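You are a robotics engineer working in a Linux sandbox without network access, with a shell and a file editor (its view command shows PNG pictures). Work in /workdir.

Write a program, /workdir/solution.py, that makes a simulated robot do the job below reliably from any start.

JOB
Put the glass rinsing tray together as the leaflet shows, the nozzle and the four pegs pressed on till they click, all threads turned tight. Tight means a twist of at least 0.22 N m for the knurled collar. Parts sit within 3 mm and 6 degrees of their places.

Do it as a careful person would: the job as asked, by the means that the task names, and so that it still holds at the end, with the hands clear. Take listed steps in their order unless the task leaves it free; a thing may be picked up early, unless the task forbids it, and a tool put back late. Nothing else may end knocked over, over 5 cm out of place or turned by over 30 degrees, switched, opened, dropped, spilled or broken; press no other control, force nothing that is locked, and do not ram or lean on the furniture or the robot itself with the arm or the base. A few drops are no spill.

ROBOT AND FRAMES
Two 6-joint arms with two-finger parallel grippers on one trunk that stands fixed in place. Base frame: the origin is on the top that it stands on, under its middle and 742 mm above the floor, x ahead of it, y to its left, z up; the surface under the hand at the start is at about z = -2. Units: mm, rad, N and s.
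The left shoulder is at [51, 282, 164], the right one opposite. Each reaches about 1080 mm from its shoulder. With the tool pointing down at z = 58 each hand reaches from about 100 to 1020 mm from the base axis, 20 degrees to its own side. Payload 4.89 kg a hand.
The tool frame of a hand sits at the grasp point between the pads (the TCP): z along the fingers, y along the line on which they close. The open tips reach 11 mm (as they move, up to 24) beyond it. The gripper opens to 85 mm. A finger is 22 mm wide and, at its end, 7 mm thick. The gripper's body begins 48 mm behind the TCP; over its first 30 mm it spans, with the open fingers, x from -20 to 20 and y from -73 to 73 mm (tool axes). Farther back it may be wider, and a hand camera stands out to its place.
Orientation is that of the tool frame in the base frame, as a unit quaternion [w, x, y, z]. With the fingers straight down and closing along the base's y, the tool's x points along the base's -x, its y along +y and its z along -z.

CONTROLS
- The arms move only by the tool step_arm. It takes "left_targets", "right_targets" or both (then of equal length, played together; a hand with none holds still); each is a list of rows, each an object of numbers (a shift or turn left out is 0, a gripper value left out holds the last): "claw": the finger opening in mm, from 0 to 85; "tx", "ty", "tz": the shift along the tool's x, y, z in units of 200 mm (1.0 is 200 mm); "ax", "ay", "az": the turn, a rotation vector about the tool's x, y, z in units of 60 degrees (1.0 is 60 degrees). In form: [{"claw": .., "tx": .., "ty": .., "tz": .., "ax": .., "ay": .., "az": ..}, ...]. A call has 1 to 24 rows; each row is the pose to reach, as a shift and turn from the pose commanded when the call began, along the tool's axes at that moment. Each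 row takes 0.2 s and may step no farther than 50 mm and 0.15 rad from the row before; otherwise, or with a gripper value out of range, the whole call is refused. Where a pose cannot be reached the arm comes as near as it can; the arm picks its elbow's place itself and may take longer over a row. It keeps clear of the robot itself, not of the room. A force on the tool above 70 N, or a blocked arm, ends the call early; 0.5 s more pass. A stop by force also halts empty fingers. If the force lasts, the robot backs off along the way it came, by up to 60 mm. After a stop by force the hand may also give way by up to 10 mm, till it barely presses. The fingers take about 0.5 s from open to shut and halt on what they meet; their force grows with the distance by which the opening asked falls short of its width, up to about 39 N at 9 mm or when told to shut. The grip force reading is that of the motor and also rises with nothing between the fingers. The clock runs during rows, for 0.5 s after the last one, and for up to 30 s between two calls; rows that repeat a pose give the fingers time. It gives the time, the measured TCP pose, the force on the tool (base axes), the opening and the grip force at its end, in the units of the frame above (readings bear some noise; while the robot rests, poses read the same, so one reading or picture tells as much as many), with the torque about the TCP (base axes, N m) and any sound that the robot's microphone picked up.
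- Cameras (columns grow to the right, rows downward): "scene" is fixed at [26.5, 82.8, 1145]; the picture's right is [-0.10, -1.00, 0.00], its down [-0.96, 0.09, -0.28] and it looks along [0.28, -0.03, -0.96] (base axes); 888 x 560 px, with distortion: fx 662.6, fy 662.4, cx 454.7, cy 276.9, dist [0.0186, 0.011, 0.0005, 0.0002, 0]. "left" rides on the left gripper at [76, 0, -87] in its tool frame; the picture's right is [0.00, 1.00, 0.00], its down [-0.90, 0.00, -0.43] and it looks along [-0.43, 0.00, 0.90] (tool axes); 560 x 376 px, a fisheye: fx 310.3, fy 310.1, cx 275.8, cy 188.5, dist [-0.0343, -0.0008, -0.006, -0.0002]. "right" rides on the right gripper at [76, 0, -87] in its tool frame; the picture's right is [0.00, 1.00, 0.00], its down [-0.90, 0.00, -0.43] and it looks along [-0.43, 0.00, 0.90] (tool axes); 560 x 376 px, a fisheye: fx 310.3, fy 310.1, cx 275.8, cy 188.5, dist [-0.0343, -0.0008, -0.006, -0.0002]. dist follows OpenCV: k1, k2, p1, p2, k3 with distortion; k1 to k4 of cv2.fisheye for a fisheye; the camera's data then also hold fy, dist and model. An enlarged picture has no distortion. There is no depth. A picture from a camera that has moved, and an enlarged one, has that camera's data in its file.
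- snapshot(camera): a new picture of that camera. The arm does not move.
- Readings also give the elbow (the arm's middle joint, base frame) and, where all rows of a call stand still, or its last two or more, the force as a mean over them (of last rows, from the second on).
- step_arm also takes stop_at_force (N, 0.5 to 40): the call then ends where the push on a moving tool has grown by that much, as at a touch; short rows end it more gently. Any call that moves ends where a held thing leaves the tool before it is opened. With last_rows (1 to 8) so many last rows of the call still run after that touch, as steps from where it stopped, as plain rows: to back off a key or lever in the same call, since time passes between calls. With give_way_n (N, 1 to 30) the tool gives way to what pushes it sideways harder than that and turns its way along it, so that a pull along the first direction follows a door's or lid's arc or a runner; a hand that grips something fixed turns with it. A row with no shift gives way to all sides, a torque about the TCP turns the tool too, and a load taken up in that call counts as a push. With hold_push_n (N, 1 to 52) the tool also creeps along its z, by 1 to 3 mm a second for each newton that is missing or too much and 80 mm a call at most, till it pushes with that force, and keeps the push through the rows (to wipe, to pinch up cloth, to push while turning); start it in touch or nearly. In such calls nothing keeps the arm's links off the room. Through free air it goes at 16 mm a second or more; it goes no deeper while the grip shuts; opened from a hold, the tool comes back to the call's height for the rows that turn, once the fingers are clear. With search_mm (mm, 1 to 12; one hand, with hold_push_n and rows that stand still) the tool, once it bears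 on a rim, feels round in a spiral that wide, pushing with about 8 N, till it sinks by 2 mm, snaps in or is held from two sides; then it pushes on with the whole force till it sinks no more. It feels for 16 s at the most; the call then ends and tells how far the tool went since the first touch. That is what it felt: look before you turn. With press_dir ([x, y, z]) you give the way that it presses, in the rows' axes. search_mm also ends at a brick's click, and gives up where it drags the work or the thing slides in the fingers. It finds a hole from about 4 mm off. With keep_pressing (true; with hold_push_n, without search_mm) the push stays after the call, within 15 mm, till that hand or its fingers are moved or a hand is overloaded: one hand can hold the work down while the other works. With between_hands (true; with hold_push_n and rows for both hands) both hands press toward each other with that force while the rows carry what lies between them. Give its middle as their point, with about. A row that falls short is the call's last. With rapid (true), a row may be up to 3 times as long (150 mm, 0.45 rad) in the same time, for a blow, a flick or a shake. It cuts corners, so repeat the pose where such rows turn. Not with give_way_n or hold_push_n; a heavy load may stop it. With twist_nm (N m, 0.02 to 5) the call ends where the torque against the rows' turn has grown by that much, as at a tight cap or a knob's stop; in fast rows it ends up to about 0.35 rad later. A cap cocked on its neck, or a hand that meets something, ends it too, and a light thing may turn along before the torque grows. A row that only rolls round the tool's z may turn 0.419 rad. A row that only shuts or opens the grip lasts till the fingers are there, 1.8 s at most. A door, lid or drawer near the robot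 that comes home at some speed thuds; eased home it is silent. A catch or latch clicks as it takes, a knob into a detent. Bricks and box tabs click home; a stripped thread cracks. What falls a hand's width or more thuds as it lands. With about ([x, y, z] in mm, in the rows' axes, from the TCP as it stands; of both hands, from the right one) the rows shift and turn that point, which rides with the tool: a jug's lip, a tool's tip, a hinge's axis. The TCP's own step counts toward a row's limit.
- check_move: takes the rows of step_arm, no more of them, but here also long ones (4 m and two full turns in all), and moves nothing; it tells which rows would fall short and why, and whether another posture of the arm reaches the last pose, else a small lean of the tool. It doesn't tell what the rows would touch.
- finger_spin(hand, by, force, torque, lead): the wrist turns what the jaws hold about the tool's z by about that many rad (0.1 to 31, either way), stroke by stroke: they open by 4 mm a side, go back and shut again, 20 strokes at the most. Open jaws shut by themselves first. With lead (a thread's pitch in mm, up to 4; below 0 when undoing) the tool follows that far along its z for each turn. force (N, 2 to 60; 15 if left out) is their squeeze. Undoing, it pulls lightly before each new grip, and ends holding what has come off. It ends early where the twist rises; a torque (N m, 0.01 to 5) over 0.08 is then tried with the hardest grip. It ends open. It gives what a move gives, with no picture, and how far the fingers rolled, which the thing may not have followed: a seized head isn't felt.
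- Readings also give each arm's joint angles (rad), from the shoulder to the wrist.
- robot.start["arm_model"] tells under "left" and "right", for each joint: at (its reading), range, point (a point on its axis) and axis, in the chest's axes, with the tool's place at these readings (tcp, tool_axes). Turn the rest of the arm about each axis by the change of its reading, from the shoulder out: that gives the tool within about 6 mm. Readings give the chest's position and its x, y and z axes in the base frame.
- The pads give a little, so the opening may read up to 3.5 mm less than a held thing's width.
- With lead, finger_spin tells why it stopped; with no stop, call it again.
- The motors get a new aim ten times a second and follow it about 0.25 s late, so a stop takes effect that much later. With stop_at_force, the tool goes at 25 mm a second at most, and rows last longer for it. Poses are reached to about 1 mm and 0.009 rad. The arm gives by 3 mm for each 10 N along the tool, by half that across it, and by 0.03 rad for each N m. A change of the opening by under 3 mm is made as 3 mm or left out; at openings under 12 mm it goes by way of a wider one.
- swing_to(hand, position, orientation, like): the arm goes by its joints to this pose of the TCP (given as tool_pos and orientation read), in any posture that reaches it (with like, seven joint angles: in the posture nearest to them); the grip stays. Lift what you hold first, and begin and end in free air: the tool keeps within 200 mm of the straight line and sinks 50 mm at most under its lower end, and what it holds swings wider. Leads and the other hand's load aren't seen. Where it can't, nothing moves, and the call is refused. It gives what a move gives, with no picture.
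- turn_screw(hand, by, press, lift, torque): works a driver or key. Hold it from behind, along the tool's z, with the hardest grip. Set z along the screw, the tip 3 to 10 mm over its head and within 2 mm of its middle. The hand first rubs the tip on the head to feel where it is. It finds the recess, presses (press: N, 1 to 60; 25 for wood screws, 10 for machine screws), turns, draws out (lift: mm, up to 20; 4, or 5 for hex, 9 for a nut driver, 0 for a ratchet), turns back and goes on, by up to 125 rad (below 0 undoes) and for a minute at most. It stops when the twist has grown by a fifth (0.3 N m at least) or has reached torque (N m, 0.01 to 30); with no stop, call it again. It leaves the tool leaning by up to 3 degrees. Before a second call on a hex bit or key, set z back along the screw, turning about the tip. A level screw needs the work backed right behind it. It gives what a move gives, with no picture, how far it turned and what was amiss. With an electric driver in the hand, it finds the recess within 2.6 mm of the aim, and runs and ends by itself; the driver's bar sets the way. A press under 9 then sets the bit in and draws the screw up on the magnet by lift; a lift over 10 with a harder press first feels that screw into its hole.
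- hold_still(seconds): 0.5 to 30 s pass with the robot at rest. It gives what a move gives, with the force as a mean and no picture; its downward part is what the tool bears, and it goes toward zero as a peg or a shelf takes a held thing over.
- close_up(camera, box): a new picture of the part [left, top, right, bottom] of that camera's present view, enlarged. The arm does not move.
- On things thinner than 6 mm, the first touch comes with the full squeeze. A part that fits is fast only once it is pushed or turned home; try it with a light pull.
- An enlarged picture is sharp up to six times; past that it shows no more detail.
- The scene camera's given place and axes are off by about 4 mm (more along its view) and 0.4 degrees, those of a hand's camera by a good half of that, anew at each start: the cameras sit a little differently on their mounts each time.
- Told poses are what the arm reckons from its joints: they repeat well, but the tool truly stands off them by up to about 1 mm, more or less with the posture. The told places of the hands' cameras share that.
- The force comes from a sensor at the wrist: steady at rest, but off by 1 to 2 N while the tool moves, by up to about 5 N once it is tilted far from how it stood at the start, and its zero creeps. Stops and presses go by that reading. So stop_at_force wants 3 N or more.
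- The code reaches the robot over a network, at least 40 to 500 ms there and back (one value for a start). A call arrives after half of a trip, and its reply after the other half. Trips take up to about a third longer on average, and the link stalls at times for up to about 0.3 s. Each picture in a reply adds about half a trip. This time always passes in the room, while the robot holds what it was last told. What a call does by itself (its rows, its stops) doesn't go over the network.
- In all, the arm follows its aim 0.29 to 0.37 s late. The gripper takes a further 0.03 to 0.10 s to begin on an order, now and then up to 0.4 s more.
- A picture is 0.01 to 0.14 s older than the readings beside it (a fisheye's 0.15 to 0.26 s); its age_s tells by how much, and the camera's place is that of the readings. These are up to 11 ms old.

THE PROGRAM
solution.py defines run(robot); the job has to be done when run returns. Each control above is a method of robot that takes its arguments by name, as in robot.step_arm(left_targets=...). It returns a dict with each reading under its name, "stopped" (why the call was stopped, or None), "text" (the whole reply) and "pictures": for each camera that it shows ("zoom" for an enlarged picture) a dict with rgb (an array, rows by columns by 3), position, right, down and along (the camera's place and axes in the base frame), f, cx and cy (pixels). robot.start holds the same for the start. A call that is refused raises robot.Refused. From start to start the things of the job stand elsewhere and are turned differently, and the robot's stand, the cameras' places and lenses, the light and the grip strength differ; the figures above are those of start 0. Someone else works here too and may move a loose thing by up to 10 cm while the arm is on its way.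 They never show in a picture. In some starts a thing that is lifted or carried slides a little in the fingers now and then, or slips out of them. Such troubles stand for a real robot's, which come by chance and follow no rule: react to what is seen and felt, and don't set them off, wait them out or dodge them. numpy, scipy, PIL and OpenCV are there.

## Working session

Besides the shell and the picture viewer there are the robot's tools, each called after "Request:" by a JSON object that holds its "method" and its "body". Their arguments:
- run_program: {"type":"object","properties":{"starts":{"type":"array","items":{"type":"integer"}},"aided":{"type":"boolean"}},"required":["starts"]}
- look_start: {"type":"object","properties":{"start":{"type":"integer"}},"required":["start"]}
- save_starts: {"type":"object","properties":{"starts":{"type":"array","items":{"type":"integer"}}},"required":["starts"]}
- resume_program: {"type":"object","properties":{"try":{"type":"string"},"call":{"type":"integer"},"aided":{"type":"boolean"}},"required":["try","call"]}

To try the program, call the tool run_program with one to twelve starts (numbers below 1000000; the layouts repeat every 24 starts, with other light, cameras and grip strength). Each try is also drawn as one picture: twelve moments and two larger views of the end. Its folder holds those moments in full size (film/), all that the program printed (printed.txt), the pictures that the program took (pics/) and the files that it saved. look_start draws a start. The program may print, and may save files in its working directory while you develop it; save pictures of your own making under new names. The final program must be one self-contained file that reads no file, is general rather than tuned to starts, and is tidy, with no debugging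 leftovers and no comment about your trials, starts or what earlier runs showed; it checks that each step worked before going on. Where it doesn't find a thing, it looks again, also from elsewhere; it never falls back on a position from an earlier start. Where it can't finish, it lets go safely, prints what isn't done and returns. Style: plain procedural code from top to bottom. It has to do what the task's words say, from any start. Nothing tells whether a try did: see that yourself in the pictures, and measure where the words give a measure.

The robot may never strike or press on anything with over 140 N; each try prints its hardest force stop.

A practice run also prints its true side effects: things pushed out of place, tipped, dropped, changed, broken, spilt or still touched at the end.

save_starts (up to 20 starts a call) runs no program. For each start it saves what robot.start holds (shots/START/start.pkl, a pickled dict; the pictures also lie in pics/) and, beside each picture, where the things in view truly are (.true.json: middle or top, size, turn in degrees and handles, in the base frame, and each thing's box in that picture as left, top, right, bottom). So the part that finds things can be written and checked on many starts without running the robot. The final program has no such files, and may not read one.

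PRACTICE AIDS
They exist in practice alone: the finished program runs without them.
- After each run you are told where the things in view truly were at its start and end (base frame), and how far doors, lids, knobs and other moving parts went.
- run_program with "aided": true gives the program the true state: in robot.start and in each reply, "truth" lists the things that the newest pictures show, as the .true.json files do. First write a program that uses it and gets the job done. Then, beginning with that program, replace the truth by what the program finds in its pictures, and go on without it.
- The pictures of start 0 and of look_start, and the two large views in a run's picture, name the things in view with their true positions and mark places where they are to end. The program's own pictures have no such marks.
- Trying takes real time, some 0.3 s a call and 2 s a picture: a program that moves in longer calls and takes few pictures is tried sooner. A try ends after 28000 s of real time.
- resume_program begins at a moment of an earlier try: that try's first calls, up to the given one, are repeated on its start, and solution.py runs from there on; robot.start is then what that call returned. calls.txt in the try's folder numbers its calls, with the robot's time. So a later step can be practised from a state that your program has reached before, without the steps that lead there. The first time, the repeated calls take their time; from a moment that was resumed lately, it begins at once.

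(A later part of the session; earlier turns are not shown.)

View /workdir/runs/032_start164/film.png

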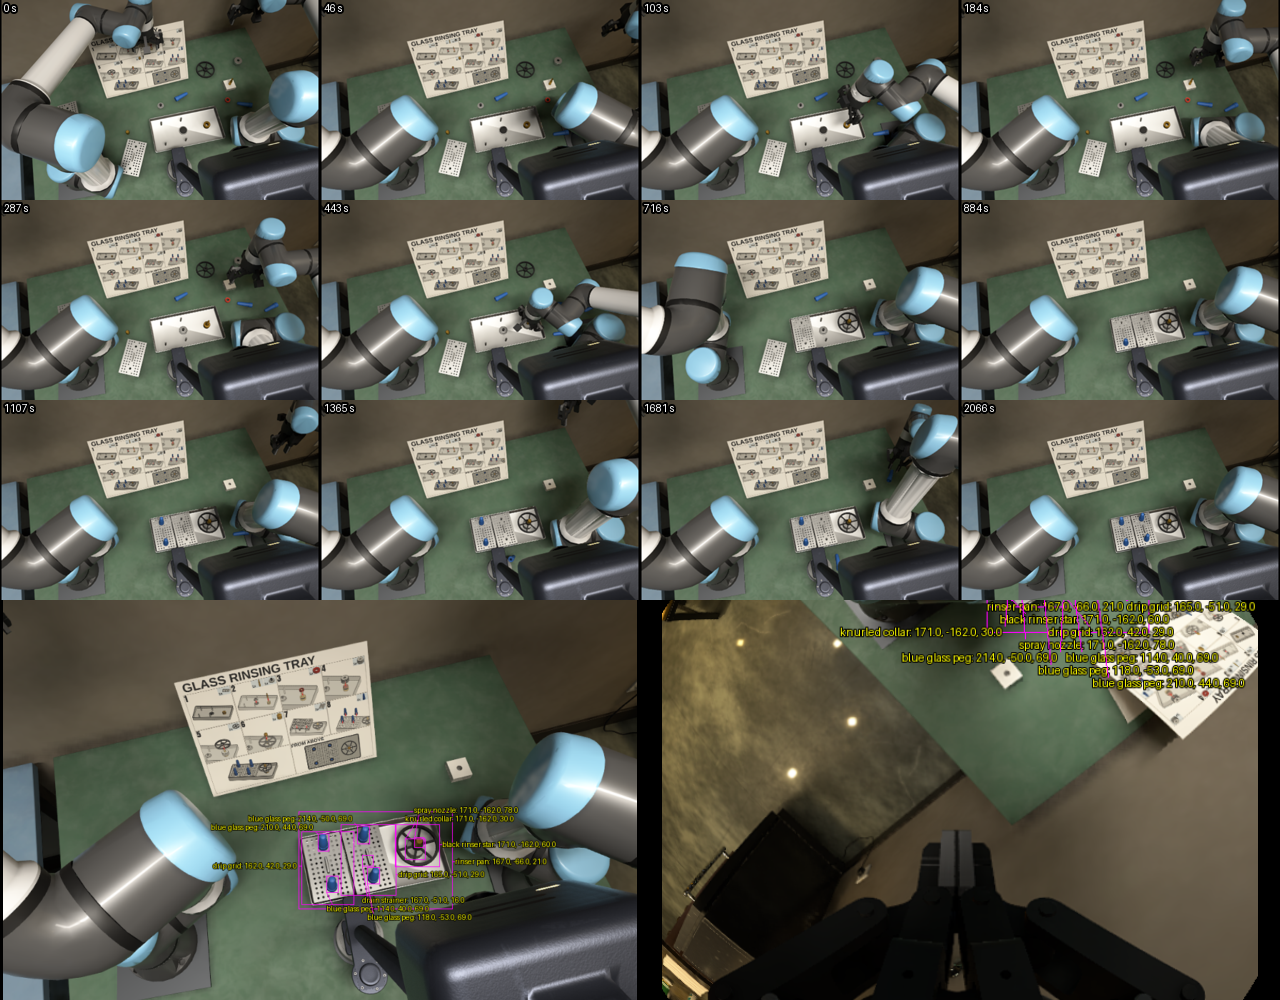

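Request:
{"method": "run_program", "body": {"starts": [166,167,168,169,170,171,172,173,174,175,176,177]}}

```text
start 166: the program ran to its end; ended at 1405 s after 772 calls; force stops 0; side effects: none; picture: runs/033_start166/film.png
truly, at the start (base frame, mm): rinser pan middle [258.0, 8.0, 22.0], turned -65.0 degrees; drain strainer middle [389.0, 289.0, 5.0], turned 79.0 degrees; valve stem middle [341.0, -351.0, 37.0], turned -126.0 degrees; red seal middle [547.0, -241.0, -1.0], turned 25.0 degrees; black rinser star middle [319.0, -236.0, 1.0], turned -88.0 degrees; drip grid middle [226.0, 275.0, 17.0], turned -67.0 degrees; drip grid middle [460.0, 436.0, 17.0], turned 12.0 degrees; knurled collar middle [204.0, -404.0, 7.0], turned 90.0 degrees; spray nozzle middle [441.0, 190.0, 5.0], turned 161.0 degrees; blue glass peg middle [233.0, -212.0, 4.0], turned 166.0 degrees; blue glass peg middle [412.0, -450.0, 4.0], turned 113.0 degrees; blue glass peg middle [446.0, -240.0, 4.0], turned -61.0 degrees; blue glass peg middle [563.0, -319.0, 4.0], turned 77.0 degrees; leaflet middle [604.0, 30.0, 127.0], turned -86.0 degrees; stem holder middle [341.0, -351.0, 5.0], turned -126.0 degrees
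truly, at the end (base frame, mm): rinser pan middle [257.0, 7.0, 22.0], turned -65.0 degrees; drain strainer middle [251.0, 22.0, 17.0], turned 28.0 degrees; valve stem middle [297.0, -80.0, 43.0], turned -67.0 degrees; red seal middle [297.0, -80.0, 33.0], turned 34.0 degrees; black rinser star middle [297.0, -80.0, 60.0], turned -66.0 degrees; drip grid middle [250.0, 21.0, 29.0], turned -65.0 degrees; drip grid middle [212.0, 106.0, 29.0], turned -65.0 degrees; knurled collar middle [297.0, -80.0, 30.0], turned 97.0 degrees; spray nozzle middle [297.0, -80.0, 78.0], turned 133.0 degrees; blue glass peg middle [207.0, 1.0, 70.0], turned -79.0 degrees; blue glass peg middle [168.0, 85.0, 70.0], turned -80.0 degrees; blue glass peg middle [255.0, 125.0, 70.0], turned -110.0 degrees; blue glass peg middle [294.0, 41.0, 70.0], turned -126.0 degrees
At the nozzle: the nozzle is no longer where it was
The tray is put together.

start 167: the program ran to its end; ended at 1330 s after 734 calls; force stops 0; side effects: none; picture: runs/033_start167/film.png
truly, at the start (base frame, mm): rinser pan middle [272.0, -93.0, 25.0], turned -88.0 degrees; drain strainer middle [147.0, -39.0, 8.0], turned 157.0 degrees; valve stem middle [357.0, -487.0, 40.0], turned -71.0 degrees; red seal middle [432.0, -198.0, 2.0], turned -165.0 degrees; black rinser star middle [350.0, -357.0, 4.0], turned -158.0 degrees; drip grid middle [309.0, 146.0, 20.0], turned -89.0 degrees; drip grid middle [324.0, 306.0, 20.0], turned -80.0 degrees; knurled collar middle [525.0, -503.0, 10.0], turned 42.0 degrees; spray nozzle middle [166.0, 119.0, 8.0], turned 44.0 degrees; blue glass peg middle [390.0, -50.0, 7.0], turned 105.0 degrees; blue glass peg middle [446.0, -542.0, 7.0],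 turned -154.0 degrees; blue glass peg middle [132.0, -549.0, 7.0], turned 157.0 degrees; blue glass peg middle [584.0, -382.0, 7.0], turned 35.0 degrees; leaflet middle [587.0, -108.0, 130.0], turned -93.0 degrees; stem holder middle [357.0, -487.0, 8.0], turned -71.0 degrees
truly, at the end (base frame, mm): rinser pan middle [271.0, -93.0, 25.0], turned -89.0 degrees; drain strainer middle [271.0, -78.0, 20.0], turned -112.0 degrees; valve stem middle [272.0, -189.0, 46.0], turned -15.0 degrees; red seal middle [272.0, -189.0, 36.0], turned -164.0 degrees; black rinser star middle [272.0, -189.0, 63.0], turned -146.0 degrees; drip grid middle [269.0, 15.0, 32.0], turned -89.0 degrees; drip grid middle [270.0, -78.0, 32.0], turned -89.0 degrees; knurled collar middle [273.0, -189.0, 33.0], turned 88.0 degrees; spray nozzle middle [272.0, -189.0, 81.0], turned -10.0 degrees; blue glass peg middle [222.0, -79.0, 73.0], turned -73.0 degrees; blue glass peg middle [221.0, 14.0, 73.0], turned 135.0 degrees; blue glass peg middle [318.0, -77.0, 73.0], turned -104.0 degrees; blue glass peg middle [317.0, 16.0, 73.0], turned -132.0 degrees
The tray is put together.

start 168: the program ran to its end; ended at 1113 s after 667 calls; force stops 0; side effects: none; picture: runs/033_start168/film.png
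truly, at the start (base frame, mm): rinser pan middle [234.0, 74.0, 18.0], turned 100.0 degrees; drain strainer middle [445.0, 154.0, 1.0], turned 168.0 degrees; valve stem middle [383.0, -284.0, 33.0], turned -113.0 degrees; red seal middle [390.0, 9.0, -5.0], turned 113.0 degrees; black rinser star middle [166.0, -185.0, -2.0], turned 112.0 degrees; drip grid middle [320.0, 331.0, 14.0], turned 89.0 degrees; drip grid middle [414.0, 491.0, 14.0], turned -66.0 degrees; knurled collar middle [270.0, -372.0, 3.0], turned 179.0 degrees; spray nozzle middle [187.0, 385.0, 1.0], turned 19.0 degrees; blue glass peg middle [564.0, -325.0, 1.0], turned 17.0 degrees; blue glass peg middle [459.0, -256.0, 1.0], turned 21.0 degrees; blue glass peg middle [517.0, -381.0, 1.0], turned -176.0 degrees; blue glass peg middle [396.0, -172.0, 1.0], turned 53.0 degrees; leaflet middle [594.0, 160.0, 123.0], turned -80.0 degrees; stem holder middle [383.0, -284.0, 2.0], turned -113.0 degrees
truly, at the end (base frame, mm): rinser pan middle [232.0, 75.0, 18.0], turned 100.0 degrees; drain strainer middle [236.0, 60.0, 13.0], turned 179.0 degrees; valve stem middle [214.0, 169.0, 39.0], turned -96.0 degrees; red seal middle [214.0, 169.0, 29.0], turned 103.0 degrees; black rinser star middle [215.0, 169.0, 57.0], turned 160.0 degrees; drip grid middle [235.0, 59.0, 26.0], turned 100.0 degrees; drip grid middle [251.0, -32.0, 26.0], turned -79.0 degrees; knurled collar middle [215.0, 169.0, 27.0], turned -159.0 degrees; spray nozzle middle [215.0, 169.0, 75.0], turned 4.0 degrees; blue glass peg middle [204.0, -41.0, 67.0], turned -81.0 degrees; blue glass peg middle [282.0, 69.0, 66.0], turned -97.0 degrees; blue glass peg middle [187.0, 50.0, 67.0], turned 40.0 degrees; blue glass peg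 middle [299.0, -23.0, 66.0], turned 129.0 degrees
The tray is put together.

start 169: the program ran to its end; ended at 1231 s after 730 calls; force stops 0; side effects: none; picture: runs/033_start169/film.png
truly, at the start (base frame, mm): rinser pan middle [235.0, -132.0, 21.0], turned 165.0 degrees; drain strainer middle [438.0, 319.0, 4.0], turned -90.0 degrees; valve stem middle [353.0, -511.0, 36.0], turned -74.0 degrees; red seal middle [457.0, -491.0, -2.0], turned 134.0 degrees; black rinser star middle [300.0, -346.0, 0.0], turned -140.0 degrees; drip grid middle [245.0, 202.0, 16.0], turned -87.0 degrees; drip grid middle [262.0, 401.0, 16.0], turned 167.0 degrees; knurled collar middle [521.0, -538.0, 6.0], turned 134.0 degrees; spray nozzle middle [417.0, 243.0, 4.0], turned 85.0 degrees; blue glass peg middle [152.0, -319.0, 3.0], turned 16.0 degrees; blue glass peg middle [486.0, -317.0, 3.0], turned 168.0 degrees; blue glass peg middle [420.0, -311.0, 3.0], turned 160.0 degrees; blue glass peg middle [573.0, -450.0, 3.0], turned 172.0 degrees; leaflet middle [580.0, 8.0, 126.0], turned -88.0 degrees; stem holder middle [353.0, -511.0, 4.0], turned -74.0 degrees
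truly, at the end (base frame, mm): rinser pan middle [234.0, -134.0, 21.0], turned 165.0 degrees; drain strainer middle [248.0, -138.0, 16.0], turned -149.0 degrees; valve stem middle [141.0, -110.0, 42.0], turned 15.0 degrees; red seal middle [140.0, -110.0, 32.0], turned -157.0 degrees; black rinser star middle [141.0, -110.0, 59.0], turned -134.0 degrees; drip grid middle [339.0, -162.0, 28.0], turned 165.0 degrees; drip grid middle [248.0, -137.0, 28.0], turned 166.0 degrees; knurled collar middle [141.0, -109.0, 29.0], turned -155.0 degrees; spray nozzle middle [141.0, -109.0, 77.0], turned 33.0 degrees; blue glass peg middle [235.0, -185.0, 69.0], turned -15.0 degrees; blue glass peg middle [260.0, -91.0, 69.0], turned 0.0 degrees; blue glass peg middle [350.0, -115.0, 69.0], turned 13.0 degrees; blue glass peg middle [326.0, -208.0, 69.0], turned -134.0 degrees
At the star: the star has slipped
The tray is put together.

start 170: the program ran to its end; ended at 1437 s after 766 calls; force stops 0; side effects: none; picture: runs/033_start170/film.png
truly, at the start (base frame, mm): rinser pan middle [248.0, -12.0, 20.0], turned -85.0 degrees; drain strainer middle [428.0, 396.0, 3.0], turned 109.0 degrees; valve stem middle [218.0, -450.0, 35.0], turned -96.0 degrees; red seal middle [49.0, -99.0, -3.0], turned -94.0 degrees; black rinser star middle [213.0, -277.0, 0.0], turned 167.0 degrees; drip grid middle [260.0, 239.0, 16.0], turned -106.0 degrees; drip grid middle [268.0, 423.0, 16.0], turned 54.0 degrees; knurled collar middle [301.0, -382.0, 5.0], turned 37.0 degrees; spray nozzle middle [380.0, -62.0, 3.0], turned 88.0 degrees; blue glass peg middle [494.0, -369.0, 3.0], turned -173.0 degrees; blue glass peg middle [468.0, -258.0, 3.0],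 turned 123.0 degrees; blue glass peg middle [438.0, -473.0, 3.0], turned 170.0 degrees; blue glass peg middle [369.0, -245.0, 3.0], turned -95.0 degrees; leaflet middle [532.0, 63.0, 125.0], turned -74.0 degrees; stem holder middle [218.0, -450.0, 4.0], turned -96.0 degrees
truly, at the end (base frame, mm): rinser pan middle [248.0, -12.0, 20.0], turned -85.0 degrees; drain strainer middle [247.0, 3.0, 15.0], turned 89.0 degrees; black rinser star middle [256.0, -107.0, 58.0], turned 155.0 degrees; drip grid middle [238.0, 95.0, 28.0], turned -85.0 degrees; drip grid middle [247.0, 3.0, 28.0], turned -85.0 degrees; knurled collar middle [257.0, -107.0, 29.0], turned 38.0 degrees; spray nozzle middle [256.0, -108.0, 77.0], turned 84.0 degrees; blue glass peg middle [190.0, 91.0, 68.0], turned -94.0 degrees; blue glass peg middle [198.0, -1.0, 68.0], turned -87.0 degrees; blue glass peg middle [286.0, 100.0, 68.0], turned -129.0 degrees; blue glass peg middle [293.0, 7.0, 68.0], turned -113.0 degrees
At the strainer: the strainer has slipped
The tray is put together.

start 171: the program ran to its end; ended at 1334 s after 700 calls; force stops 0; side effects: none; picture: runs/033_start171/film.png
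truly, at the start (base frame, mm): rinser pan middle [305.0, 75.0, 20.0], turned -97.0 degrees; drain strainer middle [453.0, 9.0, 3.0], turned -46.0 degrees; valve stem middle [296.0, -385.0, 35.0], turned -122.0 degrees; red seal middle [440.0, -141.0, -3.0], turned 101.0 degrees; black rinser star middle [299.0, -209.0, -1.0], turned 180.0 degrees; drip grid middle [307.0, 297.0, 15.0], turned -98.0 degrees; drip grid middle [355.0, 477.0, 15.0], turned 82.0 degrees; knurled collar middle [197.0, -324.0, 5.0], turned 54.0 degrees; spray nozzle middle [410.0, 388.0, 3.0], turned 24.0 degrees; blue glass peg middle [460.0, 82.0, 2.0], turned -2.0 degrees; blue glass peg middle [424.0, -245.0, 2.0], turned 124.0 degrees; blue glass peg middle [409.0, -410.0, 2.0], turned -70.0 degrees; blue glass peg middle [174.0, -168.0, 2.0], turned 19.0 degrees; leaflet middle [617.0, 96.0, 125.0], turned -92.0 degrees
truly, at the end (base frame, mm): rinser pan middle [305.0, 75.0, 20.0], turned -97.0 degrees; drain strainer middle [306.0, 89.0, 15.0], turned -23.0 degrees; red seal middle [293.0, -21.0, 31.0], turned 125.0 degrees; black rinser star middle [293.0, -21.0, 58.0], turned 145.0 degrees; drip grid middle [318.0, 182.0, 27.0], turned -97.0 degrees; drip grid middle [306.0, 90.0, 27.0], turned 83.0 degrees; knurled collar middle [293.0, -21.0, 28.0], turned 58.0 degrees; spray nozzle middle [293.0, -21.0, 76.0], turned -82.0 degrees; blue glass peg middle [270.0, 188.0, 68.0], turned 158.0 degrees; blue glass peg middle [365.0, 176.0, 68.0], turned -158.0 degrees; blue glass peg middle [354.0, 84.0, 68.0], turned -141.0 degrees; blue glass peg middle [258.0, 95.0, 68.0], turned -97.0 degrees
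The tray is put together.

start 172: the program ran to its end; ended at 1405 s after 764 calls; force stops 0; side effects: none; picture: runs/033_start172/film.png
truly, at the start (base frame, mm): rinser pan middle [317.0, -84.0, 23.0], turned 87.0 degrees; drain strainer middle [430.0, 264.0, 6.0], turned 142.0 degrees; valve stem middle [375.0, -433.0, 38.0], turned -80.0 degrees; red seal middle [476.0, -35.0, 0.0], turned 139.0 degrees; black rinser star middle [169.0, -330.0, 3.0], turned 89.0 degrees; drip grid middle [258.0, 242.0, 19.0], turned 87.0 degrees; drip grid middle [253.0, 413.0, 19.0], turned 61.0 degrees; knurled collar middle [316.0, -333.0, 8.0], turned 96.0 degrees; spray nozzle middle [563.0, 237.0, 6.0], turned -44.0 degrees; blue glass peg middle [468.0, -153.0, 6.0], turned 126.0 degrees; blue glass peg middle [529.0, -408.0, 6.0], turned -169.0 degrees; blue glass peg middle [452.0, -334.0, 6.0], turned -68.0 degrees; blue glass peg middle [521.0, -488.0, 6.0], turned 94.0 degrees; leaflet middle [618.0, -51.0, 128.0], turned -92.0 degrees; stem holder middle [375.0, -433.0, 7.0], turned -80.0 degrees
truly, at the end (base frame, mm): rinser pan middle [317.0, -84.0, 23.0], turned 87.0 degrees; drain strainer middle [317.0, -99.0, 18.0], turned 93.0 degrees; red seal middle [322.0, 12.0, 34.0], turned -160.0 degrees; black rinser star middle [322.0, 12.0, 62.0], turned 82.0 degrees; drip grid middle [311.0, -192.0, 31.0], turned 87.0 degrees; drip grid middle [316.0, -99.0, 31.0], turned -93.0 degrees; knurled collar middle [322.0, 12.0, 32.0], turned 144.0 degrees; spray nozzle middle [322.0, 12.0, 80.0], turned -83.0 degrees; blue glass peg middle [263.0, -189.0, 71.0], turned 33.0 degrees; blue glass peg middle [359.0, -194.0,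 71.0], turned -91.0 degrees; blue glass peg middle [364.0, -101.0, 71.0], turned -48.0 degrees; blue glass peg middle [268.0, -97.0, 71.0], turned 9.0 degrees
At the seal: the arm stopped on its way: stopped in row 7 (right hand): the held thing left the tool; the commanded pose is now the measured one
At the star: the star has slipped
The tray is put together.

start 173: the program ran to its end; ended at 1314 s after 695 calls; force stops 0; side effects: none; picture: runs/033_start173/film.png
truly, at the start (base frame, mm): rinser pan middle [258.0, 49.0, 24.0], turned -15.0 degrees; drain strainer middle [470.0, 116.0, 7.0], turned -15.0 degrees; valve stem middle [410.0, -438.0, 39.0], turned -100.0 degrees; red seal middle [169.0, -109.0, 1.0], turned 139.0 degrees; black rinser star middle [349.0, -184.0, 3.0], turned 25.0 degrees; drip grid middle [310.0, 251.0, 19.0], turned -81.0 degrees; drip grid middle [315.0, 421.0, 19.0], turned 41.0 degrees; knurled collar middle [542.0, -283.0, 9.0], turned -84.0 degrees; spray nozzle middle [448.0, 386.0, 7.0], turned 165.0 degrees; blue glass peg middle [360.0, -313.0, 6.0], turned 42.0 degrees; blue glass peg middle [225.0, -237.0, 6.0], turned 32.0 degrees; blue glass peg middle [470.0, -283.0, 6.0], turned -137.0 degrees; blue glass peg middle [520.0, -412.0, 6.0], turned 22.0 degrees; leaflet middle [618.0, -8.0, 129.0], turned -88.0 degrees; stem holder middle [410.0, -438.0, 7.0], turned -100.0 degrees
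truly, at the end (base frame, mm): rinser pan middle [258.0, 49.0, 24.0], turned -15.0 degrees; drain strainer middle [243.0, 52.0, 19.0], turned -46.0 degrees; valve stem middle [350.0, 23.0, 45.0], turned -31.0 degrees; red seal middle [349.0, 23.0, 35.0], turned 150.0 degrees; black rinser star middle [350.0, 23.0, 62.0], turned 46.0 degrees; drip grid middle [153.0, 78.0, 31.0], turned 164.0 degrees; drip grid middle [243.0, 52.0, 31.0], turned -16.0 degrees; knurled collar middle [350.0, 23.0, 33.0], turned -43.0 degrees; spray nozzle middle [350.0, 23.0, 80.0], turned 104.0 degrees; blue glass peg middle [166.0, 124.0, 72.0], turned 172.0 degrees; blue glass peg middle [256.0, 99.0, 72.0], turned -60.0 degrees; blue glass peg middle [230.0, 6.0, 72.0], turned 133.0 degrees; blue glass peg middle [141.0, 31.0, 72.0], turned -136.0 degrees
At the peg: the peg is no longer where it was
The tray is put together.

start 174: the program ran to its end; ended at 1302 s after 759 calls; force stops 0; side effects: none; picture: runs/033_start174/film.png
truly, at the start (base frame, mm): rinser pan middle [247.0, 82.0, 23.0], turned 173.0 degrees; drain strainer middle [441.0, 310.0, 6.0], turned -110.0 degrees; valve stem middle [411.0, -189.0, 38.0], turned -96.0 degrees; red seal middle [167.0, -322.0, 0.0], turned -32.0 degrees; black rinser star middle [84.0, -146.0, 2.0], turned -54.0 degrees; drip grid middle [311.0, 263.0, 18.0], turned -81.0 degrees; drip grid middle [339.0, 536.0, 18.0], turned 168.0 degrees; knurled collar middle [596.0, -166.0, 8.0], turned -141.0 degrees; spray nozzle middle [498.0, 493.0, 6.0], turned 45.0 degrees; blue glass peg middle [426.0, -283.0, 5.0], turned -128.0 degrees; blue glass peg middle [445.0, -61.0, 5.0], turned 165.0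 degrees; blue glass peg middle [281.0, -115.0, 5.0], turned -80.0 degrees; blue glass peg middle [328.0, -369.0, 5.0], turned -91.0 degrees; leaflet middle [610.0, 178.0, 128.0], turned -99.0 degrees; stem holder middle [411.0, -189.0, 6.0], turned -96.0 degrees
truly, at the end (base frame, mm): rinser pan middle [246.0, 81.0, 23.0], turned 174.0 degrees; drain strainer middle [261.0, 79.0, 18.0], turned -146.0 degrees; valve stem middle [151.0, 91.0, 44.0], turned -37.0 degrees; red seal middle [151.0, 91.0, 34.0], turned -71.0 degrees; black rinser star middle [151.0, 91.0, 61.0], turned -67.0 degrees; drip grid middle [354.0, 69.0, 30.0], turned 174.0 degrees; drip grid middle [261.0, 78.0, 30.0], turned -6.0 degrees; knurled collar middle [151.0, 91.0, 32.0], turned -96.0 degrees; spray nozzle middle [151.0, 91.0, 79.0], turned -38.0 degrees; blue glass peg middle [359.0, 117.0, 71.0], turned 174.0 degrees; blue glass peg middle [348.0, 21.0, 71.0], turned 131.0 degrees; blue glass peg middle [266.0, 127.0, 71.0], turned -37.0 degrees; blue glass peg middle [256.0, 32.0, 71.0], turned 143.0 degrees
At the star: the arm stopped on its way: stopped in row 11 (right hand): the held thing left the tool; the commanded pose is now the measured one
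The tray is put together.

start 175: the program ran to its end; ended at 1327 s after 721 calls; force stops 0; side effects: none; picture: runs/033_start175/film.png
truly, at the start (base frame, mm): rinser pan middle [241.0, -7.0, 22.0], turned -109.0 degrees; drain strainer middle [440.0, 249.0, 5.0], turned 48.0 degrees; valve stem middle [424.0, -383.0, 37.0], turned -83.0 degrees; red seal middle [475.0, -206.0, -1.0], turned -70.0 degrees; black rinser star middle [312.0, -283.0, 1.0], turned -55.0 degrees; drip grid middle [241.0, 258.0, 17.0], turned -100.0 degrees; drip grid middle [258.0, 432.0, 17.0], turned -10.0 degrees; knurled collar middle [418.0, -101.0, 7.0], turned 151.0 degrees; spray nozzle middle [367.0, 273.0, 5.0], turned -83.0 degrees; blue glass peg middle [105.0, -269.0, 4.0], turned -9.0 degrees; blue glass peg middle [472.0, -301.0, 4.0], turned 139.0 degrees; blue glass peg middle [546.0, -400.0, 4.0], turned 169.0 degrees; leaflet middle [591.0, 40.0, 127.0], turned -92.0 degrees; stem holder middle [424.0, -383.0, 5.0], turned -83.0 degrees
truly, at the end (base frame, mm): rinser pan middle [240.0, -7.0, 22.0], turned -110.0 degrees; drain strainer middle [246.0, 8.0, 17.0], turned -1.0 degrees; valve stem middle [207.0, -97.0, 43.0], turned -16.0 degrees; red seal middle [207.0, -98.0, 33.0], turned -36.0 degrees; black rinser star middle [207.0, -97.0, 60.0], turned 10.0 degrees; drip grid middle [246.0, 7.0, 29.0], turned -110.0 degrees; drip grid middle [277.0, 94.0, 29.0], turned -110.0 degrees; knurled collar middle [208.0, -97.0, 31.0], turned 128.0 degrees; spray nozzle middle [207.0, -97.0, 78.0], turned -149.0 degrees; blue glass peg middle [290.0, -9.0, 70.0], turned -95.0 degrees; blue glass peg middle [200.0, 24.0,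 70.0], turned -109.0 degrees; blue glass peg middle [322.0, 79.0, 70.0], turned -125.0 degrees; blue glass peg middle [232.0, 111.0, 70.0], turned -114.0 degrees
The tray is put together.

start 176: the program ran to its end; ended at 884 s after 429 calls; force stops 0; side effects: none; picture: runs/033_start176/film.png
truly, at the start (base frame, mm): rinser pan middle [289.0, 35.0, 18.0], turned -2.0 degrees; drain strainer middle [586.0, 314.0, 1.0], turned 134.0 degrees; valve stem middle [303.0, -375.0, 33.0], turned -106.0 degrees; red seal middle [409.0, -445.0, -5.0], turned 19.0 degrees; black rinser star middle [253.0, -271.0, -3.0], turned 82.0 degrees; drip grid middle [364.0, 200.0, 13.0], turned -85.0 degrees; drip grid middle [243.0, 356.0, 13.0], turned -113.0 degrees; knurled collar middle [177.0, -437.0, 3.0], turned 87.0 degrees; spray nozzle middle [444.0, 310.0, 1.0], turned -84.0 degrees; blue glass peg middle [276.0, -158.0, 0.0], turned -126.0 degrees; blue glass peg middle [187.0, -100.0, 0.0], turned 143.0 degrees; blue glass peg middle [267.0, -472.0, 0.0], turned -26.0 degrees; blue glass peg middle [417.0, -233.0, 0.0], turned -76.0 degrees; leaflet middle [612.0, 7.0, 123.0], turned -93.0 degrees; stem holder middle [303.0, -375.0, 1.0], turned -106.0 degrees
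truly, at the end (base frame, mm): rinser pan middle [289.0, 35.0, 18.0], turned -2.0 degrees; drain strainer middle [275.0, 36.0, 13.0], turned 86.0 degrees; valve stem middle [385.0, 31.0, 39.0], turned -79.0 degrees; red seal middle [385.0, 31.0, 29.0], turned 90.0 degrees; black rinser star middle [390.0, -120.0, -3.0], turned 90.0 degrees; drip grid middle [364.0, 200.0, 13.0], turned -85.0 degrees; drip grid middle [243.0, 356.0, 13.0], turned -113.0 degrees; knurled collar middle [177.0, -437.0, 3.0], turned 87.0 degrees; spray nozzle middle [444.0, 310.0, 1.0], turned -84.0 degrees; blue glass peg middle [276.0, -158.0, 0.0], turned -126.0 degrees; blue glass peg middle [187.0, -100.0, 0.0], turned 143.0 degrees; blue glass peg middle [267.0, -472.0, 0.0], turned -26.0 degrees; blue glass peg middle [417.0, -233.0, 0.0], turned -76.0 degrees
At the seal: the seal has slipped
At the collar: no hand can bring the collar
At the collar: no hand can bring the collar
At the collar: no hand can bring the collar
At the collar: no hand can bring the collar
At the collar: no hand can bring the collar
At the collar: no hand can bring the collar
At the collar: no hand can bring the collar
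At the collar: no hand can bring the collar
Not done: collar, star, nozzle, grid, grid, peg, peg, peg, peg

start 177: the program ran to its end; ended at 1455 s after 706 calls; force stops 0; side effects: none; picture: runs/033_start177/film.png
truly, at the start (base frame, mm): rinser pan middle [253.0, 21.0, 18.0], turned -168.0 degrees; drain strainer middle [384.0, 224.0, 1.0], turned -84.0 degrees; valve stem middle [291.0, -404.0, 33.0], turned -88.0 degrees; red seal middle [140.0, -318.0, -5.0], turned 24.0 degrees; black rinser star middle [525.0, -314.0, -3.0], turned -164.0 degrees; drip grid middle [119.0, 230.0, 13.0], turned -33.0 degrees; drip grid middle [310.0, 391.0, 13.0], turned -30.0 degrees; knurled collar middle [149.0, -179.0, 3.0], turned -47.0 degrees; spray nozzle middle [238.0, 266.0, 1.0], turned 17.0 degrees; blue glass peg middle [235.0, -202.0, 0.0], turned -110.0 degrees; blue glass peg middle [433.0, -121.0, 0.0], turned 91.0 degrees; blue glass peg middle [402.0, -334.0, 0.0], turned -20.0 degrees; blue glass peg middle [389.0, -214.0, 0.0], turned -38.0 degrees; leaflet middle [604.0, -1.0, 123.0], turned -88.0 degrees; stem holder middle [291.0, -404.0, 1.0], turned -88.0 degrees
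truly, at the end (base frame, mm): rinser pan middle [253.0, 23.0, 18.0], turned -169.0 degrees; drain strainer middle [266.0, 26.0, 13.0], turned -118.0 degrees; valve stem middle [158.0, 5.0, 39.0], turned -64.0 degrees; red seal middle [158.0, 5.0, 29.0], turned 24.0 degrees; black rinser star middle [158.0, 5.0, 56.0], turned -108.0 degrees; drip grid middle [267.0, 25.0, 25.0], turned 11.0 degrees; drip grid middle [359.0, 44.0, 25.0], turned -169.0 degrees; knurled collar middle [158.0, 4.0, 26.0], turned -116.0 degrees; spray nozzle middle [158.0, 5.0, 74.0], turned -47.0 degrees; blue glass peg middle [276.0, -20.0, 66.0], turned -154.0 degrees; blue glass peg middle [368.0, -3.0, 66.0], turned -139.0 degrees; blue glass peg middle [349.0, 91.0, 66.0], turned 177.0 degrees; blue glass peg middle [258.0, 73.0, 66.0], turned -170.0 degrees
The tray is put together.
```

View /workdir/runs/033_start176/film.png

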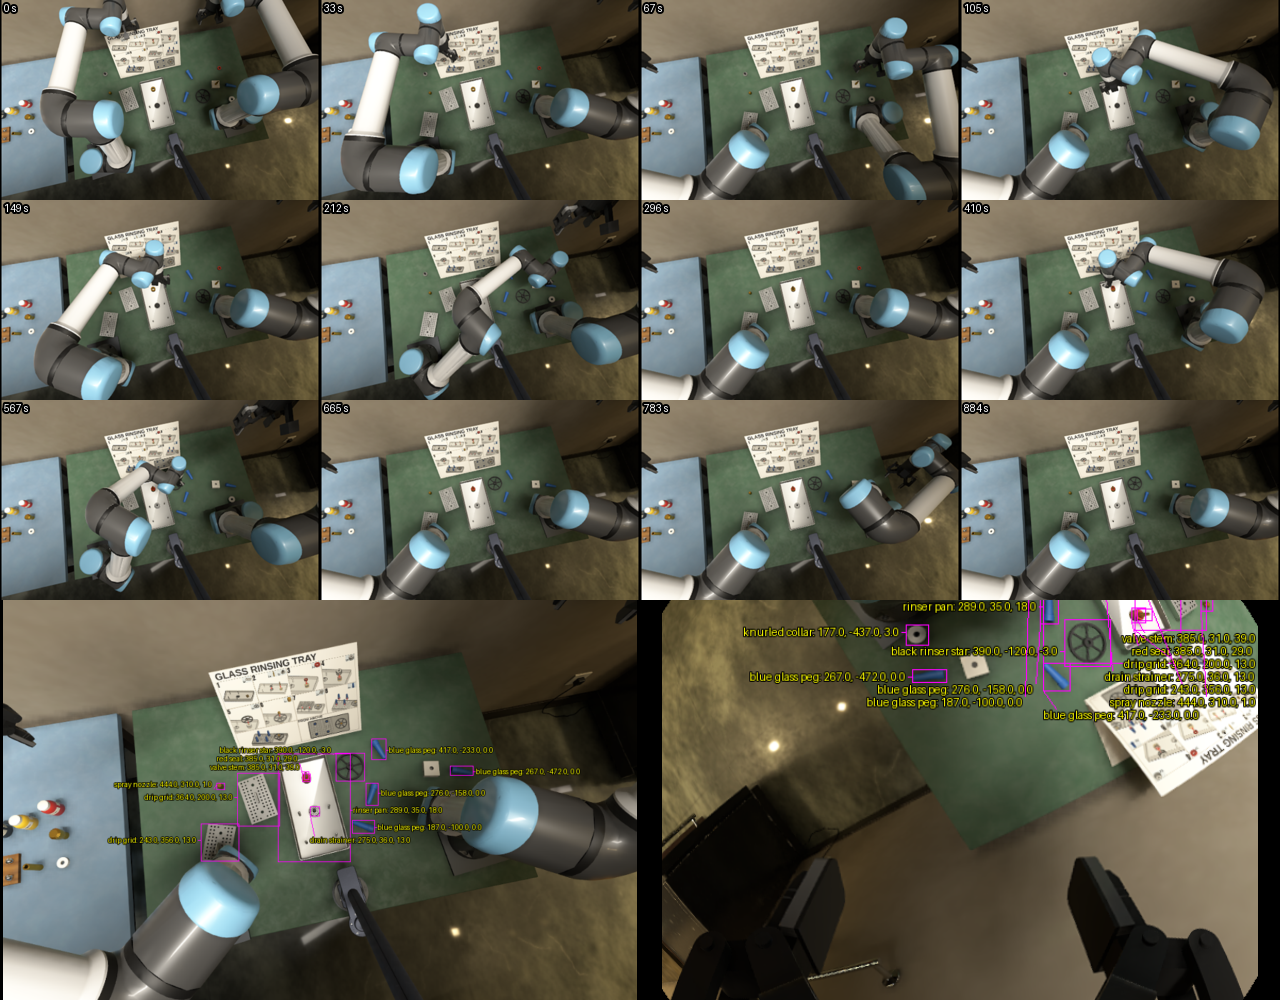

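```bash
cd /workdir && ls dev dev/src_032 && cat dev/build.py && grep -n "^def \|^class " solution.py
```

```text
dev:
base0.py
build.py
cache
cal1.py
cal2.py
chk.py
crops.py
det.py
drops.py
ex_test.py
final.py
final_030.py
final_032.py
g.sh
geo.py
geo2.py
geo3.py
kin.py
lg.sh
lint.py
load.py
m_res.py
m_survey.py
m_try.py
mont.py
mosaic.py
ov.py
plan_test.py
probe.py
same.py
sect.py
show.py
src_020
src_021
src_024
src_027
src_030
src_032
stats.py
sub.py
tint.py
why.py

dev/src_032:
05_debug.py
10_shapes.py
20_vision.py
30_arm.py
40_move.py
45_find.py
48_survey.py
50_calibrate.py
60_plan.py
70_handle.py
80_setup.py
90_run.py
"""build.py dev|final [main.py] [resume=RUN:CALL] [last=N] [fails=N]"""
import glob,sys,re
mode=sys.argv[1]
opt=dict(a.split('=') for a in sys.argv[2:] if '=' in a)
files=sorted(glob.glob('/workdir/src/[0-8]*.py'))
main=([a for a in sys.argv[2:] if '=' not in a] or ['/workdir/src/90_run.py'])
t=''.join(open(f).read() for f in files+main)
r=opt.get('resume')
t=t.replace('_MOST_FAILURES = None, 12, 2','_MOST_FAILURES = %r, %s, %s'%((r.split(':')[0],int(r.split(':')[1])) if r else None,opt.get('last',12),opt.get('fails',2)))
t=t.replace("'p': 0.0, 'kinds': ''","'p': %s, 'kinds': %r"%(opt.get('drop',0.0),opt.get('kinds','')))
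if mode=='final':
    t=''.join(l for l in t.splitlines(True) if not l.rstrip().endswith('#D'))
compile(t,'s','exec')
open('/workdir/solution.py','w').write(t)
print(len(t.splitlines()),'lines')
20:def turn(vector):
24:def turn_of(axes):
28:def length(v):
32:def unit(v):
36:def heading(v):
40:def upright(x, y, z, yaw=0.0):
44:def tilt_of(pose):
48:def is_upright(pose):
52:def compose(a, b):
56:def invert(a):
60:def shifted(pose, shift):
64:def to_base(pose, points):
68:def to_local(pose, points):
75:def block(x, y, z0, z1, half_x=0.0, half_y=0.0, radius=0.0):
80:def block_distance(points, blocks):
88:def gap_to_obstacles(balls, obstacles, far=40.0):
101:def ring(z, radius, x=0.0, y=0.0, count=36):
107:def line(a, b, count):
112:def rectangle(z, half_x, half_y, corner, count):
118:def flank(z0, r0, z1, r1, count, x=0.0, y=0.0):
123:def shape(blocks, edges, flanks=()):
182:def middle_of(kind, pose):
186:def lowest_of(kind, up):
191:def resting(kind, x, y, z, yaw, tilt):
200:def project(view, points):
205:def on_level(view, pixels, z):
213:def in_picture(view, pixels, border=5):
217:def sample(image, pixels):
221:def edge_field(rgb):
231:def layers(view):
239:def outline(view, kind, pose, screens):
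267:def outlines(views, parts, pose, screens):
279:def nudged(pose, pivot, step):
285:def pixel_slopes(view, pose, pivot, points):
292:def nearest_edges(view, pixels, normals):
306:def doubled(normals):
310:def blurred_field(view, blur):
318:def rough_step(seen, pose, pivot, spread):
331:def fit(views, kind, pose, spread, screens=(), riders=()):
372:def hand_axes(yaw, lean):
377:def tip_reach(opening):
382:def forward(hand, joints):
404:def inverse(hand, poses):
427:def hand_balls(opening):
439:def finger_blocks(opening):
447:def load_balls(kind, pose):
461:def moved_balls(pose, balls):
465:def robot_balls(hand, joints, in_tool):
472:def gap_between(a, b):
476:def clearance(hand, joints, in_tool, obstacles, other_joints=None):
496:def joint_path(hand, start, goal, step):
502:def is_clear(hand, start, goal, margin, scene):
509:def plan_path(hand, start, goal, margin, scene):
543:def call(job, control, **arguments):
550:def joints_of(job, hand):
554:def tool_pose(job, hand):
559:def opening_of(job, hand):
563:def level(z):
567:def obstacles_of(job, without=(), floor=0.0):
577:def carried_by(job, hand):
581:def rows_to(job, hand, poses):
588:def follow(job, hand, poses, **options):
600:def move(job, hand, goal, step=30.0, **options):
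609:def set_opening(job, hand, opening):
614:def travel(job, hand, goal):
638:def travel_to(job, hand, pose):
642:def can_swing(job, hand, goals):
649:def parks_of(job, hand):
653:def park(job, hand, rest):
658:def make_room(job, hand, rest=None):
671:def corrected(told, error):
677:def look(job, hand, middle, radius):
698:def viewpoints(job, hand, target, distance, slants):
715:def look_from_above(job, hand, target, radius, variety=0.0):
726:def look_round(job, hand, target, radius, count, options):
749:def tints(rgb):
755:def table_tint(views):
761:def painted(job, view, colour):
772:def wall_at(x, y, yaw):
776:def measure_room(job, views):
810:def ring_spots(view, z, radii, least, most=4):
827:def colour_spots(job, view, kind, z):
843:def guesses(job, view, kind, z, tilt):
864:def spoke_yaw(view, pose):
871:def colour_share(job, views, kind, pose):
876:def likeness(job, views, kind, pose, spreads, screens, riders=(), least_colour=0.0):
901:def first(job, kind):
905:def set_pose(job, thing, pose):
913:def lose(job, thing, point):
919:def missing(job):
925:def rides_on(part, thing):
929:def screens_of(job, thing):
936:def is_new(job, view, kind, pose, askew):
953:def can_rest(job, kind, pose, others):
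962:def sightings(job, views, thing, fallen):
981:def adopt(job, found):
989:def scan(job, views, fallen):
999:def survey(job, variety):
1009:def nearest_first(point):
1013:def examine(job, thing, seen):
1032:def note_stem_in_holder(job):
1040:def search(job, sought):
1062:def find_missing(job):
1068:def confirm(job, views, thing, *spreads, least=LIKE_ENOUGH):
1080:def mount_from_views(views, pan_pose):
1097:def mount_misfit(unknowns, matches):
1105:def calibrate(job, hand):
1133:def grasp_on(kind, grip, lean, tilt, walled):
1155:def endwise_grasps(kind, up, lean, aside):
1164:def grasp_families(kind, pose):
1183:def tool_at(place, grasp):
1189:def backed_off(pose, distance):
1193:def released(width):
1197:def effort(job, hand, poses, opening, obstacles, other_joints, rise):
1211:def plan_transfer(job, thing, places):
1241:def cheapest(plans):
1245:def handy_places(job, thing, tilt):
1263:def plan_detour(job, things):
1279:def spread_of(thing, shift):
1286:def stand_of(job, thing):
1290:def check_from_above(job, hand, thing, variety=0.0):
1305:def held_pose(job, thing):
1309:def is_gripping(job, hand):
1313:def check_grip(job, thing):
1319:def take(job, plan):
1339:def measure_hold(job, thing):
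1357:def lower(job, thing, place, rise):
1364:def let_go(job, thing):
1371:def put_down(job, thing, place):
1382:def lay_aside(job, thing):
1404:def height_in_pan(job, point):
1408:def aim_at_seat(job, hand, seat):
1414:def hover(job, hand, seat, goal, rise):
1427:def insert(job, thing, seat):
1452:def come_over(job, thing, tip, opening, sweep):
1481:def lean_of(job, hand, thing):
1491:def press_home(job, thing):
1516:def twist(job, hand, angle, rows, **options):
1522:def tighten(job, thing):
1547:def straighten(job, nozzle):
1559:def new_job(robot):
1571:def get_to_know(job):
1603:def steps_left(job):
1608:def next_step(job):
1616:def fallen_into_pan(job):
1622:def plan_step(job, kind, spot):
1642:def sits_at(job, thing, spot):
1650:def fetch(job, plan):
1661:def bring(job, kind, spot):
1680:def inspect(job, thing):
1696:def build_in(job, kind, spot):
1709:def recover(job):
1725:def can_lift(job, thing):
1733:def uncover(job, lost):
1746:def run(robot):
```

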